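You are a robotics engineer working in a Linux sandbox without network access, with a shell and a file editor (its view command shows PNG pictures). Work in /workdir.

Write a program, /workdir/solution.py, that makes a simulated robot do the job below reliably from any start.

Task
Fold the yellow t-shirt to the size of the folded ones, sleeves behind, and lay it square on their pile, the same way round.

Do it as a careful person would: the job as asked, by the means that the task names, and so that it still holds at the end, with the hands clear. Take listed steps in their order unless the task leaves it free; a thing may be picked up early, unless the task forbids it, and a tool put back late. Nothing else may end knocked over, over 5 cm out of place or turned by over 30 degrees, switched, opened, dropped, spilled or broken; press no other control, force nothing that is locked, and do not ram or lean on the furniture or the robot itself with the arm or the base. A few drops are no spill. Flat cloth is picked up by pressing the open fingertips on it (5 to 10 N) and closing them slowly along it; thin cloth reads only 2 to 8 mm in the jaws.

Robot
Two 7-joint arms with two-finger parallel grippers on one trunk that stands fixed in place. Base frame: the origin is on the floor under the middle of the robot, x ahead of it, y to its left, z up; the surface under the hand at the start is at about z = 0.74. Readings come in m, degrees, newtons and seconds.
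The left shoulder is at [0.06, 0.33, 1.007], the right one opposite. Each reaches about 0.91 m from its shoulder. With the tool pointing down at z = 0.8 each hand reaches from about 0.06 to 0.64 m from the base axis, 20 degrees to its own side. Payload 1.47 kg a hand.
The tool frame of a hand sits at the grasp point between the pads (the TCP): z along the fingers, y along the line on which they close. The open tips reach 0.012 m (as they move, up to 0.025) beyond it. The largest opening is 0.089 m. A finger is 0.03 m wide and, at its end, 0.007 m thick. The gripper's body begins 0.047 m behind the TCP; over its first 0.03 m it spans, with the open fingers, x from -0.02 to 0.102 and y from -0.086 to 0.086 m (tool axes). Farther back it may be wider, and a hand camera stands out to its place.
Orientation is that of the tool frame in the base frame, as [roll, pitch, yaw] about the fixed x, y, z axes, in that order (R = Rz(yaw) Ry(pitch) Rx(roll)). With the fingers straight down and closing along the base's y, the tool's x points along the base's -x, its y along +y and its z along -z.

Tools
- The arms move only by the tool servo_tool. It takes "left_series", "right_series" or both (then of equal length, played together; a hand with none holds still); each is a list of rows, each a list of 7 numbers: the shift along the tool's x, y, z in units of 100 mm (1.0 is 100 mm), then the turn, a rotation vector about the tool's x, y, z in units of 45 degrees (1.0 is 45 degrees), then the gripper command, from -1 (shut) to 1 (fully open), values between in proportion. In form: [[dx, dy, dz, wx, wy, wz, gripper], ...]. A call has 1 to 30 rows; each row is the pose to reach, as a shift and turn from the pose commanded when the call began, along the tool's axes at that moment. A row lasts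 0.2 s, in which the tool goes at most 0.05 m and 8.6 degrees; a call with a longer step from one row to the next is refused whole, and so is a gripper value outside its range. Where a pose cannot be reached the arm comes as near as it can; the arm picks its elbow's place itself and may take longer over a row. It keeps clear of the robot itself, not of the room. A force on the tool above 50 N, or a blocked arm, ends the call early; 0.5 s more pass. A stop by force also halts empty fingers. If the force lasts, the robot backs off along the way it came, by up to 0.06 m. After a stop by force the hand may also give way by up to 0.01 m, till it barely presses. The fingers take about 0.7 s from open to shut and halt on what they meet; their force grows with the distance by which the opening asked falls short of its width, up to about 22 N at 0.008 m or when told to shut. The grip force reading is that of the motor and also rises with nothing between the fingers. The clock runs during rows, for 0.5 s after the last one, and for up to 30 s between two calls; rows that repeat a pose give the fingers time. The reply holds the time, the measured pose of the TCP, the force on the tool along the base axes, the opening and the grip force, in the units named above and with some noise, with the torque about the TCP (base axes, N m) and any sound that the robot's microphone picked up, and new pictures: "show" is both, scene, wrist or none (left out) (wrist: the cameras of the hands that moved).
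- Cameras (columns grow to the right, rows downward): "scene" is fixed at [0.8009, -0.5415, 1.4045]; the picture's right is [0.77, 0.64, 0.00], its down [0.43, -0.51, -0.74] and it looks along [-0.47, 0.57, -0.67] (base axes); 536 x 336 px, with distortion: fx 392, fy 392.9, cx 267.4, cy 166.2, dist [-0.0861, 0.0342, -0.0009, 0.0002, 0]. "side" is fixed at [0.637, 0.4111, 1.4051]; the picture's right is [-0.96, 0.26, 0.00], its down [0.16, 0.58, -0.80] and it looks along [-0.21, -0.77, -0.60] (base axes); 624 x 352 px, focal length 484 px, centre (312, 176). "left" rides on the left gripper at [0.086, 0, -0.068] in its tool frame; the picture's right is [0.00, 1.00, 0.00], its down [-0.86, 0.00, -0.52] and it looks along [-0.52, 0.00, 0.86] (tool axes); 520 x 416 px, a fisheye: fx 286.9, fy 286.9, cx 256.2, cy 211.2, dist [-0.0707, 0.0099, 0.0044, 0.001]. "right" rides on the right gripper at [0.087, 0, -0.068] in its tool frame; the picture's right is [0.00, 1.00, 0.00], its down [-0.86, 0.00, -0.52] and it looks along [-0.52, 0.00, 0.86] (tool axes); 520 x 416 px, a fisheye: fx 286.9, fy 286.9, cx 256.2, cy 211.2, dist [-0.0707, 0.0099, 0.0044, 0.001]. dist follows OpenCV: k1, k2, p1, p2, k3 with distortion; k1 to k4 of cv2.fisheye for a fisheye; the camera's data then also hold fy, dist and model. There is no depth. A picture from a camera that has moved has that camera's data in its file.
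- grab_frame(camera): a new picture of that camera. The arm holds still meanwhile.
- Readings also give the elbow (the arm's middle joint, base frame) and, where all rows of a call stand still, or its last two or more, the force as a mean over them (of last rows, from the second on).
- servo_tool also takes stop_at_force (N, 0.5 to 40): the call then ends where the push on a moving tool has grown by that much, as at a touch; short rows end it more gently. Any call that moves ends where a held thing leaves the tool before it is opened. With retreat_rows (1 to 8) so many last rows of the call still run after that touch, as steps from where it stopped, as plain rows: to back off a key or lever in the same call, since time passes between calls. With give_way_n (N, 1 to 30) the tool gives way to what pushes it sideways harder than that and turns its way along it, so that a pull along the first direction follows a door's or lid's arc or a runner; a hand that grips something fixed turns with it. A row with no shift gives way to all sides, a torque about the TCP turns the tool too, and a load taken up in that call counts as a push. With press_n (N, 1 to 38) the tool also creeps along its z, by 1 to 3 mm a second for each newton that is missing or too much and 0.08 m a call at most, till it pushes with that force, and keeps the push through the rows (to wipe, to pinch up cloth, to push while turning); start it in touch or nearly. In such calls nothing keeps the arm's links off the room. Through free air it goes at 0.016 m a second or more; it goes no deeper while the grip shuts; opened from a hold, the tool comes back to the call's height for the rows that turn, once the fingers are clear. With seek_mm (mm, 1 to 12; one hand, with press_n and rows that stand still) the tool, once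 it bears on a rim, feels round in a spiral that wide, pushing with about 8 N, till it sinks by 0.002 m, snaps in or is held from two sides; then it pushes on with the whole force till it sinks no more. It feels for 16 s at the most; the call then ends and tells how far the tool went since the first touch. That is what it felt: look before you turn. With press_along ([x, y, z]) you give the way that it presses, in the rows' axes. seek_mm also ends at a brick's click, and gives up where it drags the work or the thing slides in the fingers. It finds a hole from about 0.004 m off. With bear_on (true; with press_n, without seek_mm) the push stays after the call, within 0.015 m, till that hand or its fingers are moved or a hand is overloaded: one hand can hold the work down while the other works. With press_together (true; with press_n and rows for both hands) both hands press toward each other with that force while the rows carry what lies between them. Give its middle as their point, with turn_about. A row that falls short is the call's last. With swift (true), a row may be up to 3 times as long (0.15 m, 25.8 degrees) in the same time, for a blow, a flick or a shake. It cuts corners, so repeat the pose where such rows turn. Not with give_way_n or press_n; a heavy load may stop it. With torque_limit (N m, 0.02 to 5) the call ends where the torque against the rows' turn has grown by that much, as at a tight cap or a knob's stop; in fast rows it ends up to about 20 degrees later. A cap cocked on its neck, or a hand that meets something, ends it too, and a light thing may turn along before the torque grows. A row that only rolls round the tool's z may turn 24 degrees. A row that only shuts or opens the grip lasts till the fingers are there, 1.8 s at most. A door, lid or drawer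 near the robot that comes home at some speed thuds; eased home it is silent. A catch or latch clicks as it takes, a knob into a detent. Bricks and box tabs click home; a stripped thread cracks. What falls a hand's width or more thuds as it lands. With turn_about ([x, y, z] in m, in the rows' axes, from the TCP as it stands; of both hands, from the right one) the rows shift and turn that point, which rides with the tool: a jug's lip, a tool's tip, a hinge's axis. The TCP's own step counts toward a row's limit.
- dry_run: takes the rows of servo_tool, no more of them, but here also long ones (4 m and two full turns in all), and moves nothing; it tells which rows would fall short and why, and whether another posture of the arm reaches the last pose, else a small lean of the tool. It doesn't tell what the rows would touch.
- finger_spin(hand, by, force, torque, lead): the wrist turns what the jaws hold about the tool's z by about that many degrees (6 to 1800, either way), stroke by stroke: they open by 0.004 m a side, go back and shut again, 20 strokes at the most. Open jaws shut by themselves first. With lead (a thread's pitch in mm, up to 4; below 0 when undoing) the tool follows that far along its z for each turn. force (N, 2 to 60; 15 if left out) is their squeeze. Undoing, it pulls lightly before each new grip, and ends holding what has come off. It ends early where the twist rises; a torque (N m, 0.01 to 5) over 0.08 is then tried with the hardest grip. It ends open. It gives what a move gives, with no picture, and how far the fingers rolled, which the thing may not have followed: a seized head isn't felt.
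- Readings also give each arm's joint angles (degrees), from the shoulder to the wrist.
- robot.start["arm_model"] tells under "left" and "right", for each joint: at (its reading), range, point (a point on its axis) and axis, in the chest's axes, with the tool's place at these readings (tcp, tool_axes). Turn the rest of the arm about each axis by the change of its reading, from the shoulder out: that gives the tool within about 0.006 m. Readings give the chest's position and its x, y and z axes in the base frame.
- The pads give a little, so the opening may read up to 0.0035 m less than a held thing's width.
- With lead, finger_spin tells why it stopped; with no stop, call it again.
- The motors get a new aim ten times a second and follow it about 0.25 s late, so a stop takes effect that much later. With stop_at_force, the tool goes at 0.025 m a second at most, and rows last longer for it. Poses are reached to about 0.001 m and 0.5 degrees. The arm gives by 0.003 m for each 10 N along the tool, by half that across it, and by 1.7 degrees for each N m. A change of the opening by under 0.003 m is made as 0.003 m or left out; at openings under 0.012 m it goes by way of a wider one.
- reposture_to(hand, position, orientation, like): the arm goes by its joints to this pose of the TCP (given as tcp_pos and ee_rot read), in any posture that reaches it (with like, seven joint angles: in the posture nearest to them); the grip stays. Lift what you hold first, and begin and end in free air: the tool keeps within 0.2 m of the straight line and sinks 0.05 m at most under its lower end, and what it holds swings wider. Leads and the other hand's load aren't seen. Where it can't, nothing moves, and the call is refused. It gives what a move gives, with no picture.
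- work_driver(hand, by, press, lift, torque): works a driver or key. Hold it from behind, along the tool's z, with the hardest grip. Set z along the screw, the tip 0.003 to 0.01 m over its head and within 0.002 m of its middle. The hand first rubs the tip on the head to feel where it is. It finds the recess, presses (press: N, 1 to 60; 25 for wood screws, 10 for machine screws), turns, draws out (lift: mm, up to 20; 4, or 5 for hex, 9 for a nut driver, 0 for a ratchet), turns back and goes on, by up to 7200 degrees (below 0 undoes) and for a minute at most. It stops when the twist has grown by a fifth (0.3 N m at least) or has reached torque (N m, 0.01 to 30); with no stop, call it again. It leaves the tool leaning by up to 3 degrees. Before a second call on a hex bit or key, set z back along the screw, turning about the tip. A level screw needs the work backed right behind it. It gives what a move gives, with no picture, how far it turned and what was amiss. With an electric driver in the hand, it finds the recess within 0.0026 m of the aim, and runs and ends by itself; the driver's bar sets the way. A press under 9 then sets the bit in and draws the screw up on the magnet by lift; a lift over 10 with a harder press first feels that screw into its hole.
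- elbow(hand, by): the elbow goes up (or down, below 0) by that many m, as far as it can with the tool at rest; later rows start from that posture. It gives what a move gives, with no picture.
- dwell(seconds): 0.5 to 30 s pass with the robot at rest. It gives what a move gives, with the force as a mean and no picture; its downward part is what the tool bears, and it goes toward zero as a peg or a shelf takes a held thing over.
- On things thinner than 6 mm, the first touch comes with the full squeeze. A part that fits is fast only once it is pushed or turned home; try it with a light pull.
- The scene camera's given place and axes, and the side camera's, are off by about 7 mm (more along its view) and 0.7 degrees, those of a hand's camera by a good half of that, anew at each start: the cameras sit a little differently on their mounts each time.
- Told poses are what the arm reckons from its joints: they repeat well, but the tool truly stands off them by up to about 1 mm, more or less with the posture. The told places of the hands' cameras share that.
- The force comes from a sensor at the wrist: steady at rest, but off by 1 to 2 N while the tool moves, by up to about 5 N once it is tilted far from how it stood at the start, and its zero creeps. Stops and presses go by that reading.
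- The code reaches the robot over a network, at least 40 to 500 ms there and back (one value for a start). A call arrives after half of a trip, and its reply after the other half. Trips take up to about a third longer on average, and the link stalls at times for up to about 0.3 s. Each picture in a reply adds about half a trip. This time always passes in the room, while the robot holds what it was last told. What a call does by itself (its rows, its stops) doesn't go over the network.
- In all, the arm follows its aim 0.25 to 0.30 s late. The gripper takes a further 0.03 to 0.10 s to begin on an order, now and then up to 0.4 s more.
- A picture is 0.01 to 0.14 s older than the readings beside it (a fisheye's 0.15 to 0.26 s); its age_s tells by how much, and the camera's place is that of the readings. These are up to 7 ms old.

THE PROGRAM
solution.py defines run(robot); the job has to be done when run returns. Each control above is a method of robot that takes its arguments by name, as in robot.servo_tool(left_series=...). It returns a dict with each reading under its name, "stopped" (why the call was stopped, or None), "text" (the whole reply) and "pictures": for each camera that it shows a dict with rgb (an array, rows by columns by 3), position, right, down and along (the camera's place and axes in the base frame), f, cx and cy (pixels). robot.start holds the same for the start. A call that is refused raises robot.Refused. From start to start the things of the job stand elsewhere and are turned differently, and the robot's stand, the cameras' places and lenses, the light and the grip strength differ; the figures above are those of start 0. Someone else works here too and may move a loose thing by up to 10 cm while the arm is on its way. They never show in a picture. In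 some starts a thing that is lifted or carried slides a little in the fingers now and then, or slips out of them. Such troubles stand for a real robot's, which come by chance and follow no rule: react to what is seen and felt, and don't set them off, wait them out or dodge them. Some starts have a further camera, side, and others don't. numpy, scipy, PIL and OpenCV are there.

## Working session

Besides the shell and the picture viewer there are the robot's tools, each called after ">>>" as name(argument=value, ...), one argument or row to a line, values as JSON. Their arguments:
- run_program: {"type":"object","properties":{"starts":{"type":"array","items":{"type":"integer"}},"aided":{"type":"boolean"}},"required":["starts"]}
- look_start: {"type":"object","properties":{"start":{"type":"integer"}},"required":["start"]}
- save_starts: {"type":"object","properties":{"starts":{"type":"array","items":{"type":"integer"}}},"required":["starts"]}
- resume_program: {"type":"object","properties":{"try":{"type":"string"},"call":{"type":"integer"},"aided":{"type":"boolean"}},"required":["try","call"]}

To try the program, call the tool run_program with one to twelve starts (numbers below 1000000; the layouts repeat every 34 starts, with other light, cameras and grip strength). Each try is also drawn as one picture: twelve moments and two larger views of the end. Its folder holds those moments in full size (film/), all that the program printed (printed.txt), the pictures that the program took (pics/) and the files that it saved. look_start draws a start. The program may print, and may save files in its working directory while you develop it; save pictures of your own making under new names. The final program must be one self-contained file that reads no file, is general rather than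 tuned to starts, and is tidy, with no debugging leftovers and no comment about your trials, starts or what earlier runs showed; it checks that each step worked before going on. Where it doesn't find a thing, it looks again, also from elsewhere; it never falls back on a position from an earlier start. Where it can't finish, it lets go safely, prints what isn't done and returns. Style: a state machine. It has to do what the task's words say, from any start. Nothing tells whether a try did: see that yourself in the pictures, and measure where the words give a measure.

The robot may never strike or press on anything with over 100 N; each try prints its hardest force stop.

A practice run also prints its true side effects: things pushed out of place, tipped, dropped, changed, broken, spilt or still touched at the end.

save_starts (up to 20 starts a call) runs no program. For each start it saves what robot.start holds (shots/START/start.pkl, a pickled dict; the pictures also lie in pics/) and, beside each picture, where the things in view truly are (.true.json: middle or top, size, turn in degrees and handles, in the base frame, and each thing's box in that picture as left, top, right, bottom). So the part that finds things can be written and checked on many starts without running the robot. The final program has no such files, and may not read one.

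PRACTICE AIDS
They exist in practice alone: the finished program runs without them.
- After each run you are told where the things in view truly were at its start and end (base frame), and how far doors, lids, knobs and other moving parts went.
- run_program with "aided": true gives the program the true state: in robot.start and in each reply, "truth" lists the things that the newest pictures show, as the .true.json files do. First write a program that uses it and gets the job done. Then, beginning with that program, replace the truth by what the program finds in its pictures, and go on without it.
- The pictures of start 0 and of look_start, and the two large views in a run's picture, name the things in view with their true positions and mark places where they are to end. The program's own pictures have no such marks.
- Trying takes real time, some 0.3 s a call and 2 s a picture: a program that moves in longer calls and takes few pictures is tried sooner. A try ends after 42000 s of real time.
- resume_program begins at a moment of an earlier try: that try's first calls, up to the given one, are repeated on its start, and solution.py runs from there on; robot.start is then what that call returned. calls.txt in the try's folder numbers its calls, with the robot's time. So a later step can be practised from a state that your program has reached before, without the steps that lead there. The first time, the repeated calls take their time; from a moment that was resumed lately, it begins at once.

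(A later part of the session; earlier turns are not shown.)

```bash
cd /workdir && cat job.py | head -520
```

```text
from vision import *
from dev import print

P = dict(press=4.5, shares=(.1, .22, .36, .52, .68, .84, 1), side_bias=(0.0135, 0.0095), side_drop=0.014, relax=0.008,
         hem_depth=0.032, hem_inset=0.022, carry_depth=0.03, carry_tilt=6, corner={-1: (0.0, 8), 1: (0.0, 8)}, least_far=0.02, redo=False)

# ---------------------------------------------------------------- handling cloth

HOVER, HANG = 0.10, 0.44
GIVE = 0.0003
ONE_LAYER = 0.001


def hand_outline(pose):
    """Points round the hand in that pose, from the fingers' knuckles up to the wrist, with the camera."""
    fingers = [(x, pose.width / 2 + out, z) for x in (-0.018, 0.0, 0.018) for out, z in ((0.025, -0.008), (0.042, -0.035))]
    points = np.array(fingers + [(0.115, 0.025, -0.06), (0.05, 0.07, -0.06), (-0.03, 0.07, -0.06), (-0.04, 0.04, -0.2)])
    return pose.p + np.vstack([points, points * [1, -1, 1]]) @ pose.R.T


class Trouble(Exception):
    """A step did not work."""


class OutOfReach(Trouble):
    """The arms cannot make a move, and have not begun it."""


class Unfinished(Exception):
    """The job cannot be finished."""


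class Grip:
    """A pinch: the fingertips come down at `inner` and `outer` and meet at that share of the way between them.
    With a tilt, the inner finger stays higher, on top of the cloth."""

    def __init__(self, inner, outer, meet=0.0, tilt=0.0, z=TABLE, drawback=0.0):
        self.inner, self.outer, self.tilt, self.z, self.drawback = inner, outer, tilt, z, drawback
        self.spot = inner + meet * (outer - inner)
        self.inward, self.width = unit(inner - outer), float(np.linalg.norm(inner - outer))

    def poses(self, hand, splay=(0.0, 0.0)):
        """The open hand on the cloth, either way round and as upright as the arm's range allows, each with its drawback."""
        found = []
        for side in (90, -90):
            yaw = own_yaw(hand, self.spot, heading(self.inward) + side)
            along = direction(yaw)
            leans = [(abs(rock - along @ splay) + 2 * max(0, abs(rock) - 16) + max(2 * tilt, -6 * tilt), rock, tilt)
                     for rock in range(-40, 21, 2) for tilt in range(-12, 13, 2)]
            for cost, rock, tilt in sorted(leans):
                pose = self.shut(Pose((0, 0, 0), yaw, along * rock + self.inward * (self.tilt + tilt)), 0)
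                if in_range(hand, pose):
                    found.append((cost + self.drawback + twist(hand, pose.p, yaw), pose))
                    break
        return found

    def shut(self, pose, share):
        """The hand when it has shut by that share."""
        tip = at(self.inner + share * (self.spot - self.inner), self.z)
        return fingers_at(tip, pose.yaw, pose.lean, self.width * (1 - share), np.sign(pose.R[:2, 1] @ self.inward))


def flat_grip(spot, across, z=TABLE):
    """Both fingers come down on the cloth and meet at that spot."""
    return Grip(spot + 0.025 * across, spot - 0.025 * across, meet=0.5, z=z)


def corner_grip(tip, inward, angle):
    """Across a corner, where it is about as wide as the open fingers."""
    return flat_grip(tip + inward * np.clip(0.029 / np.tan(np.radians(angle / 2)), 0.014, 0.03), normal(inward))


def edge_grip(cloth, place, inward, depth, width, **details):
    """Over the cloth's edge where the line through `place` along `inward` meets it."""
    frame = Frame(place, heading(inward))
    line = np.arange(-0.08, 0.08, 0.001)
    inside = cloth.depth(frame.place(np.stack(np.meshgrid(line, np.linspace(-0.012, 0.012, 7)), axis=-1))) > 0
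    if not inside.any():
        raise Trouble("there is no cloth where its edge should be")
    edges = line[np.argmax(inside[inside.any(axis=1)], axis=1)]
    inner = np.median(edges) + depth
    return Grip(frame.place([inner, 0]), frame.place([max(min(inner - width, edges.min() - 0.008), inner - OPEN), 0]), **details)


def end_grips(cloth, frame, side, inset, depth, turns, **details):
    """Grips over the cloth's end that lies against `u`, so far in from its corner on that side: straight, or turned towards the side."""
    points = frame.local(cloth.cells) * [1, side]
    points = points[(points[:, 0] < 0.07) & (points[:, 1] > 0.04)]
    if not len(points):
        raise Trouble("a corner of the shirt is not there")
    corner = points[np.argmax(points[:, 1] - points[:, 0])]
    edge = points[np.abs(points[:, 0] - corner[0] - 0.015) < 0.006, 1].max(initial=corner[1])
    place = frame.place([corner[0] + 0.015, side * (edge - inset)])
    return [edge_grip(cloth, place, direction(frame.angle - side * turn), depth, depth + 0.018, drawback=0.5 * abs(turn), **details) for turn in turns]


def leaving(hand, pose, way, width):
    """The way on which a hand opens and draws off the cloth, along `way` and then up."""
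    if pose is None:
        return [None]
    tip = pose.tip + at(way * width / 2, -0.013 * abs(pose.R[2, 0]))
    steps = ((0.0, 0.0), (0.012, 0.005), (0.025, 0.035), (0.025, HOVER))
    return [reaching(hand, tip + at(way * shift, rise), pose.yaw, pose.lean, width) for shift, rise in steps]


class Hands(Arms):
    """Looks, pinches and lets go with the hands."""

    def __init__(self, robot):
        super().__init__(robot)
        self.mount = {hand: mount_error(robot.start["pictures"][hand]) for hand in HANDS}
        self.table_colour = {}

    def go(self, ways, *args, **options):
        if not self.move(ways, *args, **options):
            raise Trouble(self.reply["stopped"] or "a hand did not arrive")

    def travel(self, poses, **options):
        """Empty hands go quickly to these poses; a hand without one goes out of the way."""
        ways = {h: poses.get(h) or parked(h) for h in HANDS if h in poses or np.linalg.norm(self.pose[h].p - PARK[h]) > 0.05}
        if ways:
            self.go(ways, 0.12, 20, swift=True, **options)

    def unwind(self, hands):
        for hand in hands:
            try:
                self.reposture(hand, parked(hand))
            except self.robot.Refused:
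                self.move({hand: parked(hand)})

    def picture(self, hand):
        """The picture that came with the last move, with the camera's place put right."""
        picture = {key: np.array(value) for key, value in self.reply["pictures"][hand].items()}
        picture["position"] = picture["position"] + self.mount[hand] @ [picture["right"], picture["down"]]
        picture["table colour"] = self.table_colour.setdefault(hand, table_colour(picture))
        return picture

    def look(self, eyes, tilt):
        """Pictures from the hands' cameras at these places, looking down and a little towards the robot."""
        self.travel({h: camera_pose(h, eye, 180, tilt) for h, eye in eyes.items()}, hold=2, show="wrist")
        pictures = [self.picture(h) for h in eyes]
        self.unwind(filter(self.wound_up, HANDS))
        return pictures

    def look_at(self, hand, place, height, aside=0.0):
        """A picture from that height over a place, which shows clear of the fingers."""
        eye = np.array([max(place[0], 0.42), place[1] + aside, place[2] + height])
        while True:
            tilt = 19 + np.degrees(np.arctan2(eye[0] - place[0], eye[2] - place[2]))
            if stretch(hand, camera_pose(hand, eye, 180, tilt)) < ARM_RANGE[1]:
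                return self.look({hand: eye}, tilt)[0]
            eye = eye + 0.01 * unit(SHOULDER[hand] - eye)

    def can(self, pinches, ways):
        """Whether the hands can come down for these pinches and then follow these ways, an idle hand out of the way."""
        return not self.blocked({h: [pinches[h][1].moved([0, 0, HOVER]), pinches[h][1]] + ways[h] if h in pinches else [parked(h)] for h in HANDS})

    def feel(self, hand, pose):
        """The height at which the fingertips touch something, from above that pose down to the table."""
        self.travel({hand: pose.moved([0, 0, HOVER])})
        self.move({hand: pose.moved([0, 0, TABLE - pose.tip[2]])}, stop_at_force=4.0)
        return self.pose[hand].tip[2]

    def pinch(self, pinches, cloth):
        """Presses the open fingertips on the cloth and shuts them along it. A pinch is a grip and the hand's pose for it."""
        poses = {h: pose for h, (_, pose) in pinches.items()}
        print("pinch", {h: (g.spot.round(3).tolist(), round(heading(g.inward)), round(q.yaw), round(q.lean @ direction(q.yaw)), round(q.lean @ g.inward)) for h, (g, q) in pinches.items()})
        self.travel({h: pose.moved([0, 0, HOVER]) for h, pose in poses.items()}, hold=1, show="wrist")
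        if not all(cloth.still_there(self.picture(h), grip.spot) for h, (grip, _) in pinches.items()):
            raise Trouble("the shirt has been moved")
        free = {h: self.force(h)[2] for h in poses}
        self.go({h: pose.moved([0, 0, 0.014]) for h, pose in poses.items()}, stop_at_force=10.0)
        self.go(poses, 0.0075, show="wrist")
        sink = dict.fromkeys(poses, 0.0)
        for _ in range(5):
            push = {h: self.force(h)[2] - free[h] for h in poses}
            for h in poses:
                sink[h] += 0.002 if push[h] < 1.5 else GIVE * (np.clip(push[h], P["press"], 1.6 * P["press"]) - push[h])
            if min(push.values()) >= 1.5:
                break
            self.go({h: pose.moved([0, 0, -sink[h]]) for h, pose in poses.items()})
        else:
            raise Trouble("the fingers do not feel the table")
        self.go({h: [grip.shut(pose, share).moved([0, 0, -sink[h]]) for share in P["shares"]] for h, (grip, pose) in pinches.items()}, show="wrist")
        self.expect_hold(pinches, "the pinch caught no cloth")

    def holding(self):
        return [h for h in HANDS if self.pose[h].width < 0.005 and self.width(h) > ONE_LAYER]

    def expect_hold(self, hands, complaint="the shirt slipped from the fingers"):
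        if set(hands) - set(self.holding()):
            raise Trouble(complaint)

    def let_go(self, away, width):
        """Opens the hands and draws them off the cloth, each along its direction."""
        if not self.move({h: leaving(h, self.pose[h], way, width) for h, way in away.items()}):
            self.clear()

    def clear(self):
        """Opens the hands wherever they are and lifts them clear of the cloth."""
        for hand in HANDS:
            if self.pose[hand].p[2] < TABLE + 0.2 or self.pose[hand].width < 0.005:
                pose = self.pose[hand].but(width=max(self.pose[hand].width, 0.04))
                raised = reaching(hand, at(pose.tip, max(pose.tip[2], TABLE + 0.2)), pose.yaw, pose.lean, pose.width)
                self.move({hand: [pose.moved([0, 0, 0.004]), raised or pose.moved([0, 0, 0.05])]})


# ---------------------------------------------------------------- the job

class Job:
    """Each state looks, does one step of the job and names the state that comes next."""

    def __init__(self, robot):
        self.hands = Hands(robot)
        self.table = self.pile = self.pile_size = self.pile_height = None
        self.cloth = self.shirt_at = self.hem = self.body = None
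        self.sleeves = self.front_up = self.resume = None
        self.lays, self.holds = [None], []

    # -- looking

    def look_round(self):
        """Pictures of the whole table, from four places."""
        return [picture for y in (0.32, 0.15)
                for picture in self.hands.look({"left": at((0.5, y), TABLE + 0.55), "right": at((0.5, -y), TABLE + 0.55)}, 10)]

    def find_shirt(self, height=0.5, z=TABLE + 0.004):
        """Looks at the shirt from above, again and from elsewhere until the whole of it is in view."""
        for aside in (0.0, 0.0, 0.05, -0.05):
            hand = "left" if self.shirt_at[1] > 0 else "right"
            self.cloth = View(self.hands.look_at(hand, at(self.shirt_at, z), height, aside), z, self.shirt_at).shirt()
            if self.cloth and not self.cloth.cut_off:
                self.shirt_at = self.cloth.centre
                return self.cloth
            height += 0.06
            self.shirt_at = self.cloth.centre if self.cloth else find_on_table(self.look_round())[0]
            if self.shirt_at is None:
                break
        raise Unfinished("the yellow shirt is not in view")

    def find_pile(self, near):
        """Measures the top of the pile from two sides, looking round for it if it is not wholly in view.
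        The print on it gives its height; its rounded edges hide a little of its size."""
        def tops(z):
            return [View(picture, z, near, 0.3).pile_top() for picture in pictures]

        levels = TABLE + np.array([0.04, 0.08])
        for _ in range(3):
            if near is not None:
                pictures = [self.hands.look_at("left", at(near, TABLE), 0.48, aside) for aside in (0.09, -0.09)]
                seen = [tops(z) for z in levels]
                if all(top and not top.cut_off for pair in seen for top in pair):
                    break
            near = find_on_table(self.look_round())[1]
        else:
            raise Unfinished("the pile is not in view")
        gaps = [np.subtract(*(top.print_cells[:, 1].mean() for top in pair)) for pair in seen]
        self.pile_height = np.polyfit(gaps, levels, 1)[1]
        frames, sizes = zip(*map(fit_folded, tops(self.pile_height)))
        self.pile = Frame(np.mean([f.origin for f in frames], axis=0), heading(sum(f.u for f in frames)))
        self.pile_size = np.mean(sizes, axis=0) + [0.013, 0.009]
        print("pile", self.pile.origin.round(4), round(self.pile.angle, 1), self.pile_size.round(4), round(self.pile_height, 4))

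    # -- choosing places and grips

    def place_for(self, outline, angles, nearest, drawback):
        """The frame in which cloth of that outline has room on the table, no nearer to the robot than that, with the least drawback.
        Turned towards the robot, it is drawn nearer as far as the hands need to reach the corners at its origin."""
        rim, rated = np.vstack([along_outline(outline * [1, share], 0.02) for share in (1, 0.4)]), []
        for angle, y in itertools.product(angles, np.arange(-0.5, 0.3, 0.01)):
            frame = Frame((nearest - Frame((0, 0), angle).place(rim)[:, 0].min(), y), angle)
            arms = [frame.place([0.03, -SIDE[h] * 0.075]) - SHOULDER[h][:2] for h in HANDS]
            beyond_reach = max(np.linalg.norm(arm) - 0.73 - 0.055 * (unit(arm) @ frame.v) ** 2 for arm in arms)
            drawn = max(0.0, 1.15 * beyond_reach) if frame.u[0] < -0.8 else 0.0
            frame = Frame(frame.origin - [drawn, 0], angle)
            room = min(self.table.room(frame.place(rim)), self.pile.outside(frame.place(rim), self.pile_size).min() + 0.012)
            overhang = max(0.0, self.table.edge + 0.015 - nearest + drawn)
            rated.append((100 * max(0.0, 0.1 - room) ** 2 + 50 * max(0.0, 0.055 - room) + 100 * overhang ** 2 + drawback(frame), frame))
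        return min(rated, key=lambda r: r[0])[1]

    def place_to_spread(self, width):
        """Where the shirt can be laid down from two holds that far apart."""
        side = width / 2 + 0.025
        outline = np.array([[0, side], [0.1, side], [0.3, 0.15], [0.45, 0.13], [0.45, -0.13], [0.3, -0.15], [0.1, -side], [0, -side]])
        return self.place_for(outline, [0], max(self.table.edge + 0.045, 0.29), lambda frame: abs(frame.origin[1]))

    def place_to_draw_out(self, hand):
        """Where the shirt can be drawn out to its full length from one hold."""
        def drawback(frame):
            end = frame.place([0.5, 0])
            return abs(frame.place([0.25, 0])[1]) + max(0.0, end[0] - 0.65) + 3 * max(0.0, np.linalg.norm(end - SHOULDER[hand][:2]) - 0.72)

        outline = np.array([[0, 0.07], [0.5, 0.09], [0.5, -0.09], [0, -0.07]])
        return self.place_for(outline, -SIDE[hand] * np.arange(0, 90, 15), max(self.table.edge + 0.045, 0.33), drawback)

    def place_to_turn(self):
        """Where the hem can be laid down so that either hand reaches either of its corners."""
        outline = np.array([[-0.02, 0.16], [0.36, 0.17], [0.36, -0.17], [-0.02, -0.16]])
        return self.place_for(outline, range(-105, -84, 5), max(self.table.edge + 0.03, 0.31),
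                              lambda frame: abs(frame.origin[1]) + 0.004 * abs(frame.angle + 90 - 100 * frame.origin[1]))

    def place_to_fold(self):
        """Where the shirt can lie flat with its collar towards the robot, with room for a hand beside each corner of the hem."""
        outline = np.vstack([[[0.0, 0.185], [0.05, 0.185], [0.1, HALF_BODY]], SHIRT[1:-1], [[0.1, -HALF_BODY], [0.05, -0.185], [0.0, -0.185]]])
        return self.place_for(outline, range(165, 205, 5), max(self.table.edge + 0.02, 0.28),
                              lambda frame: abs(frame.place([0.15, 0])[1]) + 0.005 * abs(frame.angle - 180))

    def meets_pile(self, pose):
        points = hand_outline(pose)
        return np.any((points[:, 2] < self.pile_height + 0.012) & (self.pile.outside(points[:, :2], self.pile_size) < 0.008))

    def can(self, pinches, ways):
        """Whether the hands can make these pinches and then follow these ways, clear of the pile."""
        return all(pose and not self.meets_pile(pose) for way in ways.values() for pose in way) and self.hands.can(pinches, ways)

    def pinches(self, hand, grips, splay=(0.0, 0.0)):
        """The ways for that hand to take one of these grips, each with its drawback; things close by count as one."""
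        return [(drawback + 4000 * max(0.0, 0.04 - self.table.room(hand_outline(pose)[:, :2])), grip, pose)
                for grip in grips for drawback, pose in grip.poses(hand, splay) if not self.meets_pile(pose)]

    def singles(self, grips):
        """The ways for one hand to take one of these grips, each with its drawback."""
        return [(drawback + 100 * np.linalg.norm(pose.p - SHOULDER[h]), {h: (grip, pose)})
                for h in HANDS for drawback, grip, pose in self.pinches(h, grips)]

    def pairs(self, grips, splay=0.0):
        """The ways for both hands to take their grips together, each with its drawback; the wrists lean apart by `splay`."""
        line = unit(grips["left"][0].spot - grips["right"][0].spot)
        for pair in itertools.product(*(self.pinches(h, grips[h], -SIDE[h] * splay * line) for h in HANDS)):
            cameras_between = sum(SIDE[h] * direction(pose.yaw) @ line > 0.5 for h, (_, _, pose) in zip(HANDS, pair))
            yield sum(way[0] for way in pair) + 40 * cameras_between ** 2, {h: way[1:] for h, way in zip(HANDS, pair)}

    # -- moving the cloth

    def take_up(self, pinches):
        """Pinches the shirt in order to lift it; what is known of the way it was laid then no longer holds."""
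        self.hands.pinch(pinches, self.cloth)
        self.lays.append(None)
        self.front_up, self.holds = None, []

    def hang_and_lay(self, name, grips, across, place_for, travels, drag=0.0):
        """Takes the shirt up with both hands, draws it taut and lays it down so that it trails along `u` from the origin of the frame
        that `place_for` gives for its width. `across` gives for each hand the way towards the other one in the cloth."""
        hands, front_up = self.hands, self.front_up
        span = grips["left"][0].spot - grips["right"][0].spot
        gap = max(0.2, np.linalg.norm(span) - 0.02)
        wide = max(gap + 0.04, 0.3)
        place = place_for(wide)
        line = place.v if place.u[0] > -0.8 else -place.v
        turns_over = (normal(self.cloth.centre - grips["left"][0].spot) @ span) * (place.v @ line) < 0

        def hold(yaws, u, height, gap):
            return {h: reaching(h, at(place.place([u, 0]) + SIDE[h] * line * gap / 2, TABLE + height), yaws[h]) for h in HANDS}

        def laying(yaws, travel, gap):
            slope = [(share * travel, share * (travel - drag) + 0.01) for share in (0.8, 0.4)]
            return [hold(yaws, u, height, gap) for u, height in ((travel, HANG), *slope, (0.015, 0.025), (0.0, 0.012))]

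        options = []
        for drawback, pinches in self.pairs(grips):
            yaws = {h: pose.yaw + wrap(heading(-SIDE[h] * line) - heading(across[h])) for h, (_, pose) in pinches.items()}
            drawback += sum(twist(h, place.origin + SIDE[h] * line * 0.15, yaws[h]) for h in HANDS)
            options += [(drawback + 300 * (travels[0] - travel), travel, pinches, yaws) for travel in travels]
        for _, travel, pinches, yaws in sorted(options, key=lambda option: option[0])[:30]:
            raised = {h: reaching(h, at(grip.spot, TABLE + 0.2), pose.yaw, pose.lean) for h, (grip, pose) in pinches.items()}
            ways = joined(raised, hold(yaws, travel, HANG, gap), *laying(yaws, travel, wide))
            if self.can(pinches, {h: way + leaving(h, way[-1], -place.u, 0.03)[2:] for h, way in ways.items()}):
                break
        else:
            raise OutOfReach("the arms cannot take the shirt up by these corners")
        print("lay", name, place.origin.round(3), place.angle, travel, {h: round(yaws[h]) for h in HANDS})
        self.take_up(pinches)
        self.shirt_at = place.place([0.2, 0])
        hands.go(joined(raised, hold(yaws, travel, HANG, gap)))
        wider = (hold(yaws, travel, HANG, g) for g in np.arange(gap + 0.02, 0.56, 0.02))
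        wider = list(itertools.takewhile(lambda station: all(station.values()), wider))
        if wider:
            hands.move(joined(*wider), 0.021, stop_at_force=2.0, show="both")
        hands.expect_hold(HANDS)
        gap = np.linalg.norm(hands.pose["left"].tip - hands.pose["right"].tip) - P["relax"]
        print("taut", name, round(gap + P["relax"], 3))
        place = place_for(gap)
        self.shirt_at = place.place([0.2, 0])
        hands.go(joined(*laying(yaws, travel, gap)), 0.04)
        self.lays[-1], self.holds = name, [hands.pose[h].tip[:2] for h in HANDS]
        self.front_up = None if name == "corners" else front_up != turns_over
        hands.let_go({h: SIDE[h] * line if pinches[h][0].inward @ across[h] > 0.8 else -place.u for h in HANDS}, 0.03)

    def lay_by_corners(self, name, corners, travels):
        """Lays the shirt down towards the robot from two jutting corners, the left hand's first."""
        self.hang_and_lay(name, {h: [corner_grip(*corner)] for h, corner in zip(HANDS, corners)},
                          {h: corner[1] for h, corner in zip(HANDS, corners)}, self.place_to_spread, travels, drag=0.05)

    def lay_from_hem(self, name, side, place, travels):
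        """Lays the shirt down from the corners of its hem, the left hand on that side of it."""
        grips = {h: end_grips(self.cloth, self.hem, side * SIDE[h], 0.012, 0.026, (0, 25, 50), tilt=4) for h in HANDS}
        self.hang_and_lay(name, grips, {h: -side * SIDE[h] * self.hem.v for h in HANDS},
                          lambda _: Frame(place.place([0.015, 0]), place.angle), travels)

    def left_side(self):
        """The side of the shirt for the left hand, and whether it ends face down that way; it does not where that would cross the arms."""
        side = 1 if self.front_up else -1
        return (side, True) if side * self.hem.v[1] > -0.3 else (-side, False)

    def arc(self, hand, grip, pose, crease, drop, lean):
        """The way of a pinch in an arc over a crease (a frame on it, with `u` the way of the fold).
        It ends low, mirrored and leaning back towards the crease."""
        way, radius = crease.u, max(0.02, -crease.local(grip.spot)[0])
        turn = 2 * wrap(crease.angle - heading(grip.inward))
        poses = []
        for angle in np.linspace(0, np.pi, 9)[1:]:
            share = (1 - np.cos(angle)) / 2
            height = drop * angle / np.pi + 0.75 * radius * abs(np.sin(angle)) ** 0.8
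            tilt = pose.lean - way * share * (pose.lean @ way + lean)
            poses.append(reaching(hand, at(grip.spot + way * 2 * radius * share, TABLE + height), pose.yaw + turn * share, tilt))
        return poses

    def fold(self, choices, crease, drop):
        """Folds over the crease with the best of these choices of pinches that the arms can follow; each comes with its drawback."""
        hands = self.hands
        for (_, pinches), lean in itertools.product(sorted(choices, key=lambda choice: choice[0])[:30], (22, 0)):
            arcs = {h: self.arc(h, grip, pose, crease, drop, lean) for h, (grip, pose) in pinches.items()}
            if self.can(pinches, {h: arc + leaving(h, arc[-1], crease.u, 0.025)[2:] for h, arc in arcs.items()}):
                break
        else:
            raise OutOfReach("the arms cannot make this fold")
        print("fold", lean, "".join(h[0] for h in pinches), *(self.body.local(g.spot).round(2)[0] for g, _ in pinches.values()))
        self.take_up(pinches)
        hands.go(arcs, 0.04)
        hands.let_go(dict.fromkeys(pinches, crease.u), 0.025)

    def put_on_pile(self, choices, fold, length):
        """Lifts the packet by its fold, lets it down beyond the pile's collar end and draws it back over the pile.
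        Where the hands do not reach that far, they swing it out."""
        hands, pile, top = self.hands, self.pile, self.pile_height
        end, beyond = 0.016 - self.pile_size[0] / 2, self.pile_size[0] / 2 + 0.035

        def hold(u, height):
            offsets = {h: -fold.local(grip.spot)[1] for h, (grip, _) in pinches.items()}
            return {h: reaching(h, at(pile.place([u, offsets[h]]), top + height), pose.yaw + wrap(pile.angle - fold.angle - 180),
                                lean * pile.u - 150 * offsets[h] * pile.v) for h, (_, pose) in pinches.items()}

        def swung(back, height):
            return {h: reaching(h, at(pose.tip[:2] - pile.u * back, top + height), pose.yaw, pose.lean * (1 - 2.6 * back))
                    for h, pose in hold(far, length).items()}

        for (_, pinches), lean in itertools.product(sorted(choices, key=lambda choice: choice[0])[:6], (25, 5)):
            far = next((u for u in np.arange(beyond, P["least_far"], -0.005) if all(hold(u, length).values())), None)
            if far is None:
                continue
            lift = [{h: reaching(h, at(grip.spot + grip.inward * u, z), pose.yaw, pose.lean) for h, (grip, pose) in pinches.items()}
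                    for u, z in ((0.005, TABLE + 0.04), (0.05, TABLE + 0.13), (0.1, top + length + 0.02))] + [hold(far, length)]
            swing = far < beyond - 0.045
            if swing:
                strokes = [(0.07, length), (0.14, length), (0.07, length), (0.0, length - 0.01), (0.005, 0.12), (0.03, 0.055)]
                down = [swung(*stroke) for stroke in strokes]
            else:
                down = [hold(far, length - 0.03), hold((far + end) / 2, length / 2 - 0.015)]
            back = [hold(end + 0.025, 0.035), hold(end, 0.024)]
            if self.can(pinches, {h: way + leaving(h, way[-1], -pile.u, 0.04)[2:] for h, way in joined(*lift, *down, *back).items()}):
                break
        else:
            raise OutOfReach("the arms cannot carry the packet to the pile")
        print("carry", "".join(h[0] for h in pinches), round(far, 3), swing, lean)
        self.take_up(pinches)
        hands.go(joined(*lift), 0.035, hold=2, show="both")
        hands.expect_hold(pinches)
        self.shirt_at = pile.origin
        if "trials" in P:
            P["trials"](self, list(pinches), swung, length, lift[-1])
        hands.go(joined(*down, *back), [0.145 if swing else 0.03] * len(down) + [0.03] * len(back), 25, swift=True, show="both")
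        hands.let_go(dict.fromkeys(pinches, -pile.u), 0.04)

    def drawing_out(self, hand):
        """The way on which one hand lays the hanging shirt down at its full length."""
        place = self.place_to_draw_out(hand)
        for travel in (0.54, 0.48, 0.42, 0.36, 0.3):
            tips = [at(place.place([u, 0]), TABLE + height) for u, height in ((travel, 0.52), (travel / 2, 0.24), (0.0, 0.015))]
            way = [reaching(hand, tip, middle_yaw(hand, tip)) for tip in tips]
            if all(way):
                break
        return way

    def best_to_draw_out(self, choices):
        """The best of these choices of one pinch from which the shirt can be drawn out."""
        ways = {h: self.drawing_out(h) for h in HANDS}
        for _, pinches in sorted(choices, key=lambda choice: choice[0])[:20]:
            if self.can(pinches, {h: [self.raised(h, pose), *ways[h]] for h, (_, pose) in pinches.items()}):
                return pinches
        raise OutOfReach("the arms cannot take the shirt up")

    def lift_and_draw_out(self, pinches):
        self.take_up(pinches)
        self.hands.go({h: self.raised(h, pose) for h, (_, pose) in pinches.items()})
        self.lower()

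    @staticmethod
    def raised(hand, pose):
        return reaching(hand, pose.tip + [0, 0, 0.4], pose.yaw)

    def lower(self):
        """Lays down, drawn out lengthwise, whatever still hangs from a hand, and clears the hands."""
        hands = self.hands
        held = [h for h in hands.holding() if hands.pose[h].p[2] > TABLE + 0.12]
        if len(held) == 1:
            hand, other = held[0], HANDS[held[0] == "left"]
            way = self.drawing_out(hand)
            if hands.move({other: parked(other).but(width=hands.pose[other].width)}) and hands.move({hand: way}):
                self.lays[-1], self.holds = "one corner", [way[-1].tip[:2]]
                self.shirt_at = way[1].tip[:2]
        elif held:
            hands.move({h: reaching(h, at(hands.pose[h].tip, TABLE + 0.1), hands.pose[h].yaw) or hands.pose[h] for h in held})
        hands.clear()

    # -- states

    def survey(self):
        """Finds the table, the shirt and the pile."""
        self.hands.unwind(HANDS)
        pictures = self.look_round()
```

```bash
cd /workdir && sed -n 520,730p job.py
```

```text
        pictures = self.look_round()
        self.shirt_at, pile_at = find_on_table(pictures)
        if self.shirt_at is None:
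            raise Trouble("the yellow shirt is not in view")
        self.find_pile(pile_at)
        self.table = Table(pictures, self.pile, self.pile_size)
        print("edge", self.table.edge)
        return "assess"

    def assess(self):
        """Tells from the way the shirt lies what it needs next. The more often a lay has been tried, the less is asked of it."""
        cloth, last, hem_lays = self.find_shirt(), self.lays[-1], self.lays.count("hem")
        if np.mean(self.pile.outside(cloth.cells, self.pile_size) == 0) > 0.3:
            return "take_off"
        self.body, fit = fit_flat_shirt(cloth, self.table.edge)
        if fit > 0.8 or self.front_up is None:
            self.front_up = cloth.shows_print
        self.hem, length = find_hem(cloth)
        print("assess fit", round(fit, 2), self.body.origin.round(3), round(self.body.angle), "print", cloth.shows_print, self.front_up, "len", round(length, 3), "hem", self.hem and (self.hem.origin.round(3), round(self.hem.angle)), "area", round(cloth.area, 4))
        if fit > max(0.8, 0.92 - 0.04 * hem_lays) and not self.front_up and self.body.u[0] < -0.85:
            return "fold_side"
        if not self.hem and last in ("turn", "hem"):
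            across = normal(self.holds[0] - self.holds[1])
            self.hem = Frame(np.mean(self.holds, axis=0), heading(across * np.sign(across @ (cloth.centre - self.holds[0]))))
        if not self.hem or cloth.area < 0.07 and last != "turn":
            return "draw_out" if last and cloth.area < 0.06 and cloth.length < 0.42 else "spread"
        self.sleeves = find_sleeves(cloth, self.hem, self.holds)
        partly_hidden = length < 0.275 - 0.03 * self.lays.count("sleeves") and last != "turn"
        if self.sleeves and (partly_hidden or last == "hem" and hem_lays % 2 == 0):
            return "lay_by_sleeves"
        return "lay_by_hem"

    def overhang(self, tip):
        """How far a place lies from the last hold, or from the line through the last two."""
        if len(self.holds) == 2:
            return abs(normal(unit(self.holds[0] - self.holds[1])) @ (tip - self.holds[0]))
        return np.linalg.norm(tip - (self.holds[0] if self.holds else self.cloth.centre))

    def spread(self):
        """Opens a heap out by two corners that lie far apart, if possible with the one that hung lowest."""
        def worth(pair):
            return np.linalg.norm(pair[0][0] - pair[1][0]) + 2 * bool(self.holds) * max(self.overhang(tip) for tip, _, _ in pair)

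        for pair in sorted(itertools.combinations(self.cloth.corners(), 2), key=worth, reverse=True)[:4]:
            try:
                self.lay_by_corners("corners", sorted(pair, key=lambda corner: -corner[0][1]), (0.47, 0.42, 0.37))
                return "assess"
            except OutOfReach:
                continue
        return "draw_out"

    def draw_out(self):
        """Lets a tight heap fall open from one corner, if possible the one that hung lowest, and lays it down at its full length."""
        choices = [(drawback - 300 * self.overhang(corner[0]), pinches)
                   for corner in self.cloth.corners() for drawback, pinches in self.singles([corner_grip(*corner)])]
        self.lift_and_draw_out(self.best_to_draw_out(choices))
        return "assess"

    def take_off(self):
        """Lifts the shirt off the pile and lays it on the table, to begin afresh."""
        cloth, pile = self.find_shirt(0.4, self.pile_height + 0.012), self.pile
        inside = np.minimum(cloth.depth(cloth.cells), (self.pile_size / 2 - np.abs(pile.local(cloth.cells))).min(axis=1))
        spots = cloth.cells[inside >= min(0.035, inside.max())]
        spot = spots[np.argmax(pile.local(spots).sum(axis=1))]
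        grips = [flat_grip(spot, across, self.pile_height + 0.02) for across in (pile.u, pile.v)]
        (hand, (grip, pose)), = self.best_to_draw_out(self.singles(grips)).items()
        grip.z = self.hands.feel(hand, pose)
        self.lays = [None]
        self.lift_and_draw_out({hand: (grip, grip.shut(pose, 0))})
        return "assess"

    def lay_by_sleeves(self):
        """Hangs the shirt by its sleeves, which unrolls its hem."""
        self.lay_by_corners("sleeves", self.sleeves[::-self.left_side()[0]], (0.4, 0.36))
        return "assess"

    def turn(self):
        """Lays the shirt down sideways from its hem, so that the hands can change corners."""
        self.lay_from_hem("turn", self.left_side()[0], self.place_to_turn(), (0.3, 0.25, 0.2, 0.15))
        return "assess"

    def lay_by_hem(self):
        """Hangs the shirt by its hem and lays it on its front, collar towards the robot."""
        side, face_down = self.left_side()
        if not face_down:
            return "turn"
        self.lay_from_hem("hem", side, self.place_to_fold(), (0.435, 0.41))
        return "assess"

    def flap(self, side, start, end):
        """The grips on what sticks out beyond the pile's width on that side and stretch of the body; none if nothing does."""
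        body, half = self.body, self.pile_size[1] / 2
        points = body.local(self.cloth.outline) * [1, side]
        points = points[(start < points[:, 0]) & (points[:, 0] < end)]
        out = points[:, 1].max(initial=0)
        if out < half + 0.016:
            return []
        stations = points[points[:, 1] > max(half, out - 0.025), 0]
        first, shifts = (stations.min() + 0.022 + P["corner"][side][0], (0.0, 0.025, 0.05)) if start < 0 else (np.median(stations), (0.0,))
        print("flap", side, round(first, 3), round(out, 3))
        return [edge_grip(self.cloth, body.place([first + shift, side * out]), -side * body.v, 0.022, 0.036, tilt=3, drawback=400 * shift)
                for shift in shifts]

    def collar_end(self):
        """How far the shirt reaches along its body; what hangs over the table's edge is not seen at its full length."""
        seen = self.cloth.box(self.body)[1][0]
        return seen if self.body.place([SHIRT_LENGTH, 0])[0] > self.table.edge else max(seen, SHIRT_LENGTH + 0.005)

    def fold_side(self):
        """Folds a side with its sleeve over onto the back, to the pile's width."""
        body, half = self.body, self.pile_size[1] / 2
        low, high = self.find_shirt().box(body)
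        print("strip", low.round(3), high.round(3))
        if abs(low[0] + self.pile_size[0] - SHIRT_LENGTH) < 0.03:
            return "carry"
        if not (abs(low[0]) < 0.04 and low[1] < 0.03 - half and high[1] > half - 0.03 and abs(self.collar_end() - SHIRT_LENGTH) < 0.035):
            return "assess"
        for side in (-1, 1):
            flaps = [self.flap(side, *stretch) for stretch in ((-0.04, 0.025), (ARMPIT - 0.02, SHIRT_LENGTH), (0.025, ARMPIT - 0.02))]
            if any(flaps):
                break
        else:
            return "fold_hem"
        hem_end, collar_end = (body.place([u, side * (half - inset)]) for u, inset in zip((0, SHIRT_LENGTH), P["side_bias"]))
        for grips, slant in zip(flaps, (P["corner"][side][1] if flaps[1] else 0, 0, 0)):
            try:
                self.fold(self.singles(grips), Frame(hem_end, heading(collar_end - hem_end) - side * (90 - slant)), P["side_drop"])
                return "fold_side"
            except OutOfReach:
                continue
        raise OutOfReach("the arms cannot fold this side")

    def fold_hem(self):
        """Folds the hem up to the collar, to the pile's length."""
        body = self.body
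        line = self.collar_end() - self.pile_size[0] + 0.006
        grips = {h: end_grips(self.cloth, body, -SIDE[h], P["hem_inset"], P["hem_depth"], (0, 15, 30), tilt=4) for h in HANDS}
        low, high = self.cloth.box(body)
        hem = np.mean([body.local(grips[h][0].spot) for h in HANDS], axis=0)
        shoulders = np.array([2 * line - hem[0], (low[1] + high[1]) / 2])
        self.fold(self.pairs(grips, 10), Frame(body.place((hem + shoulders) / 2), body.angle + heading(shoulders - hem)), 0.022)
        self.shirt_at = body.place([line + self.pile_size[0] / 2, 0])
        return "carry"

    def carry(self):
        """Takes the packet by its fold and lays it on the pile, which brings its front up."""
        self.find_pile(self.pile.origin)
        low, high = self.find_shirt(0.35, TABLE + 0.012).box(self.body)
        size = np.array([self.collar_end(), high[1]]) - low
        print("packet", size.round(3), low.round(3), high.round(3))
        if np.abs(size - self.pile_size).max() > 0.04:
            return "draw_out"
        fold, depth = Frame(self.body.place([low[0], (low[1] + high[1]) / 2]), self.body.angle), P["carry_depth"]
        try:
            if P.get("one_hand"):
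                raise OutOfReach()
            corners = {h: end_grips(self.cloth, fold, -SIDE[h], 0.022, depth, [0], tilt=P["carry_tilt"]) for h in HANDS}
            self.put_on_pile(self.pairs(corners, 10), fold, size[0])
        except OutOfReach:
            middle = edge_grip(self.cloth, fold.origin, fold.u, depth, depth + 0.018, tilt=P["carry_tilt"])
            self.put_on_pile([(drawback, {"left": (grip, pose)}) for drawback, grip, pose in self.pinches("left", [middle])], fold, size[0])
        return "check"

    def check(self):
        """Measures the shirt against the pile."""
        cloth = self.find_shirt(0.33, self.pile_height + 0.012)
        low, high = cloth.box(self.pile)
        print("result", (low + self.pile_size / 2).round(3), (high - self.pile_size / 2).round(3), cloth.shows_print and (round(wrap(fit_folded(cloth)[0].angle - self.pile.angle), 1), fit_folded(cloth)[1].round(3)))
        self.hands.travel({}, show="both")
        return "take_off" if P.pop("redo", False) else None

    def recover(self):
        """Lays down what the hands still hold, parks them and goes back to where the job can be taken up again."""
        self.lower()
        self.hands.unwind(HANDS)
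        return self.resume


TRIES = {"survey": 3, "assess": 25, "spread": 12, "draw_out": 8, "take_off": 5, "lay_by_sleeves": 8, "turn": 10, "lay_by_hem": 20,
         "fold_side": 30, "fold_hem": 6, "carry": 6, "check": 4, "recover": 12}
OUT_OF_REACH = {"lay_by_sleeves": "lay_by_hem", "turn": "spread", "lay_by_hem": "spread", "fold_side": "draw_out",
                "fold_hem": "draw_out", "carry": "draw_out", "draw_out": "assess", "take_off": "draw_out"}
AFTER_TROUBLE = {"survey": "survey", "fold_side": "fold_side", "fold_hem": "fold_side", "carry": "carry", "check": "check"}


def run(robot):
    job, state, visits = Job(robot), "survey", dict.fromkeys(TRIES, 0)
    try:
        while state:
            visits[state] += 1
            if visits[state] > TRIES[state]:
                raise Unfinished(f"the step {state} did not work")
            print("STATE", state)
            try:
                state = getattr(job, state)()
            except OutOfReach as trouble:
                print(f"TROUBLE {state}: {trouble}")
                state = OUT_OF_REACH[state]
            except (Trouble, robot.Refused) as trouble:
                print(f"TROUBLE {state}: {trouble}")
                state, job.resume = "recover", AFTER_TROUBLE.get(state, "assess")
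    except Unfinished as reason:
        job.recover()
        print(f"The shirt is not folded on the pile: {reason}.")
```

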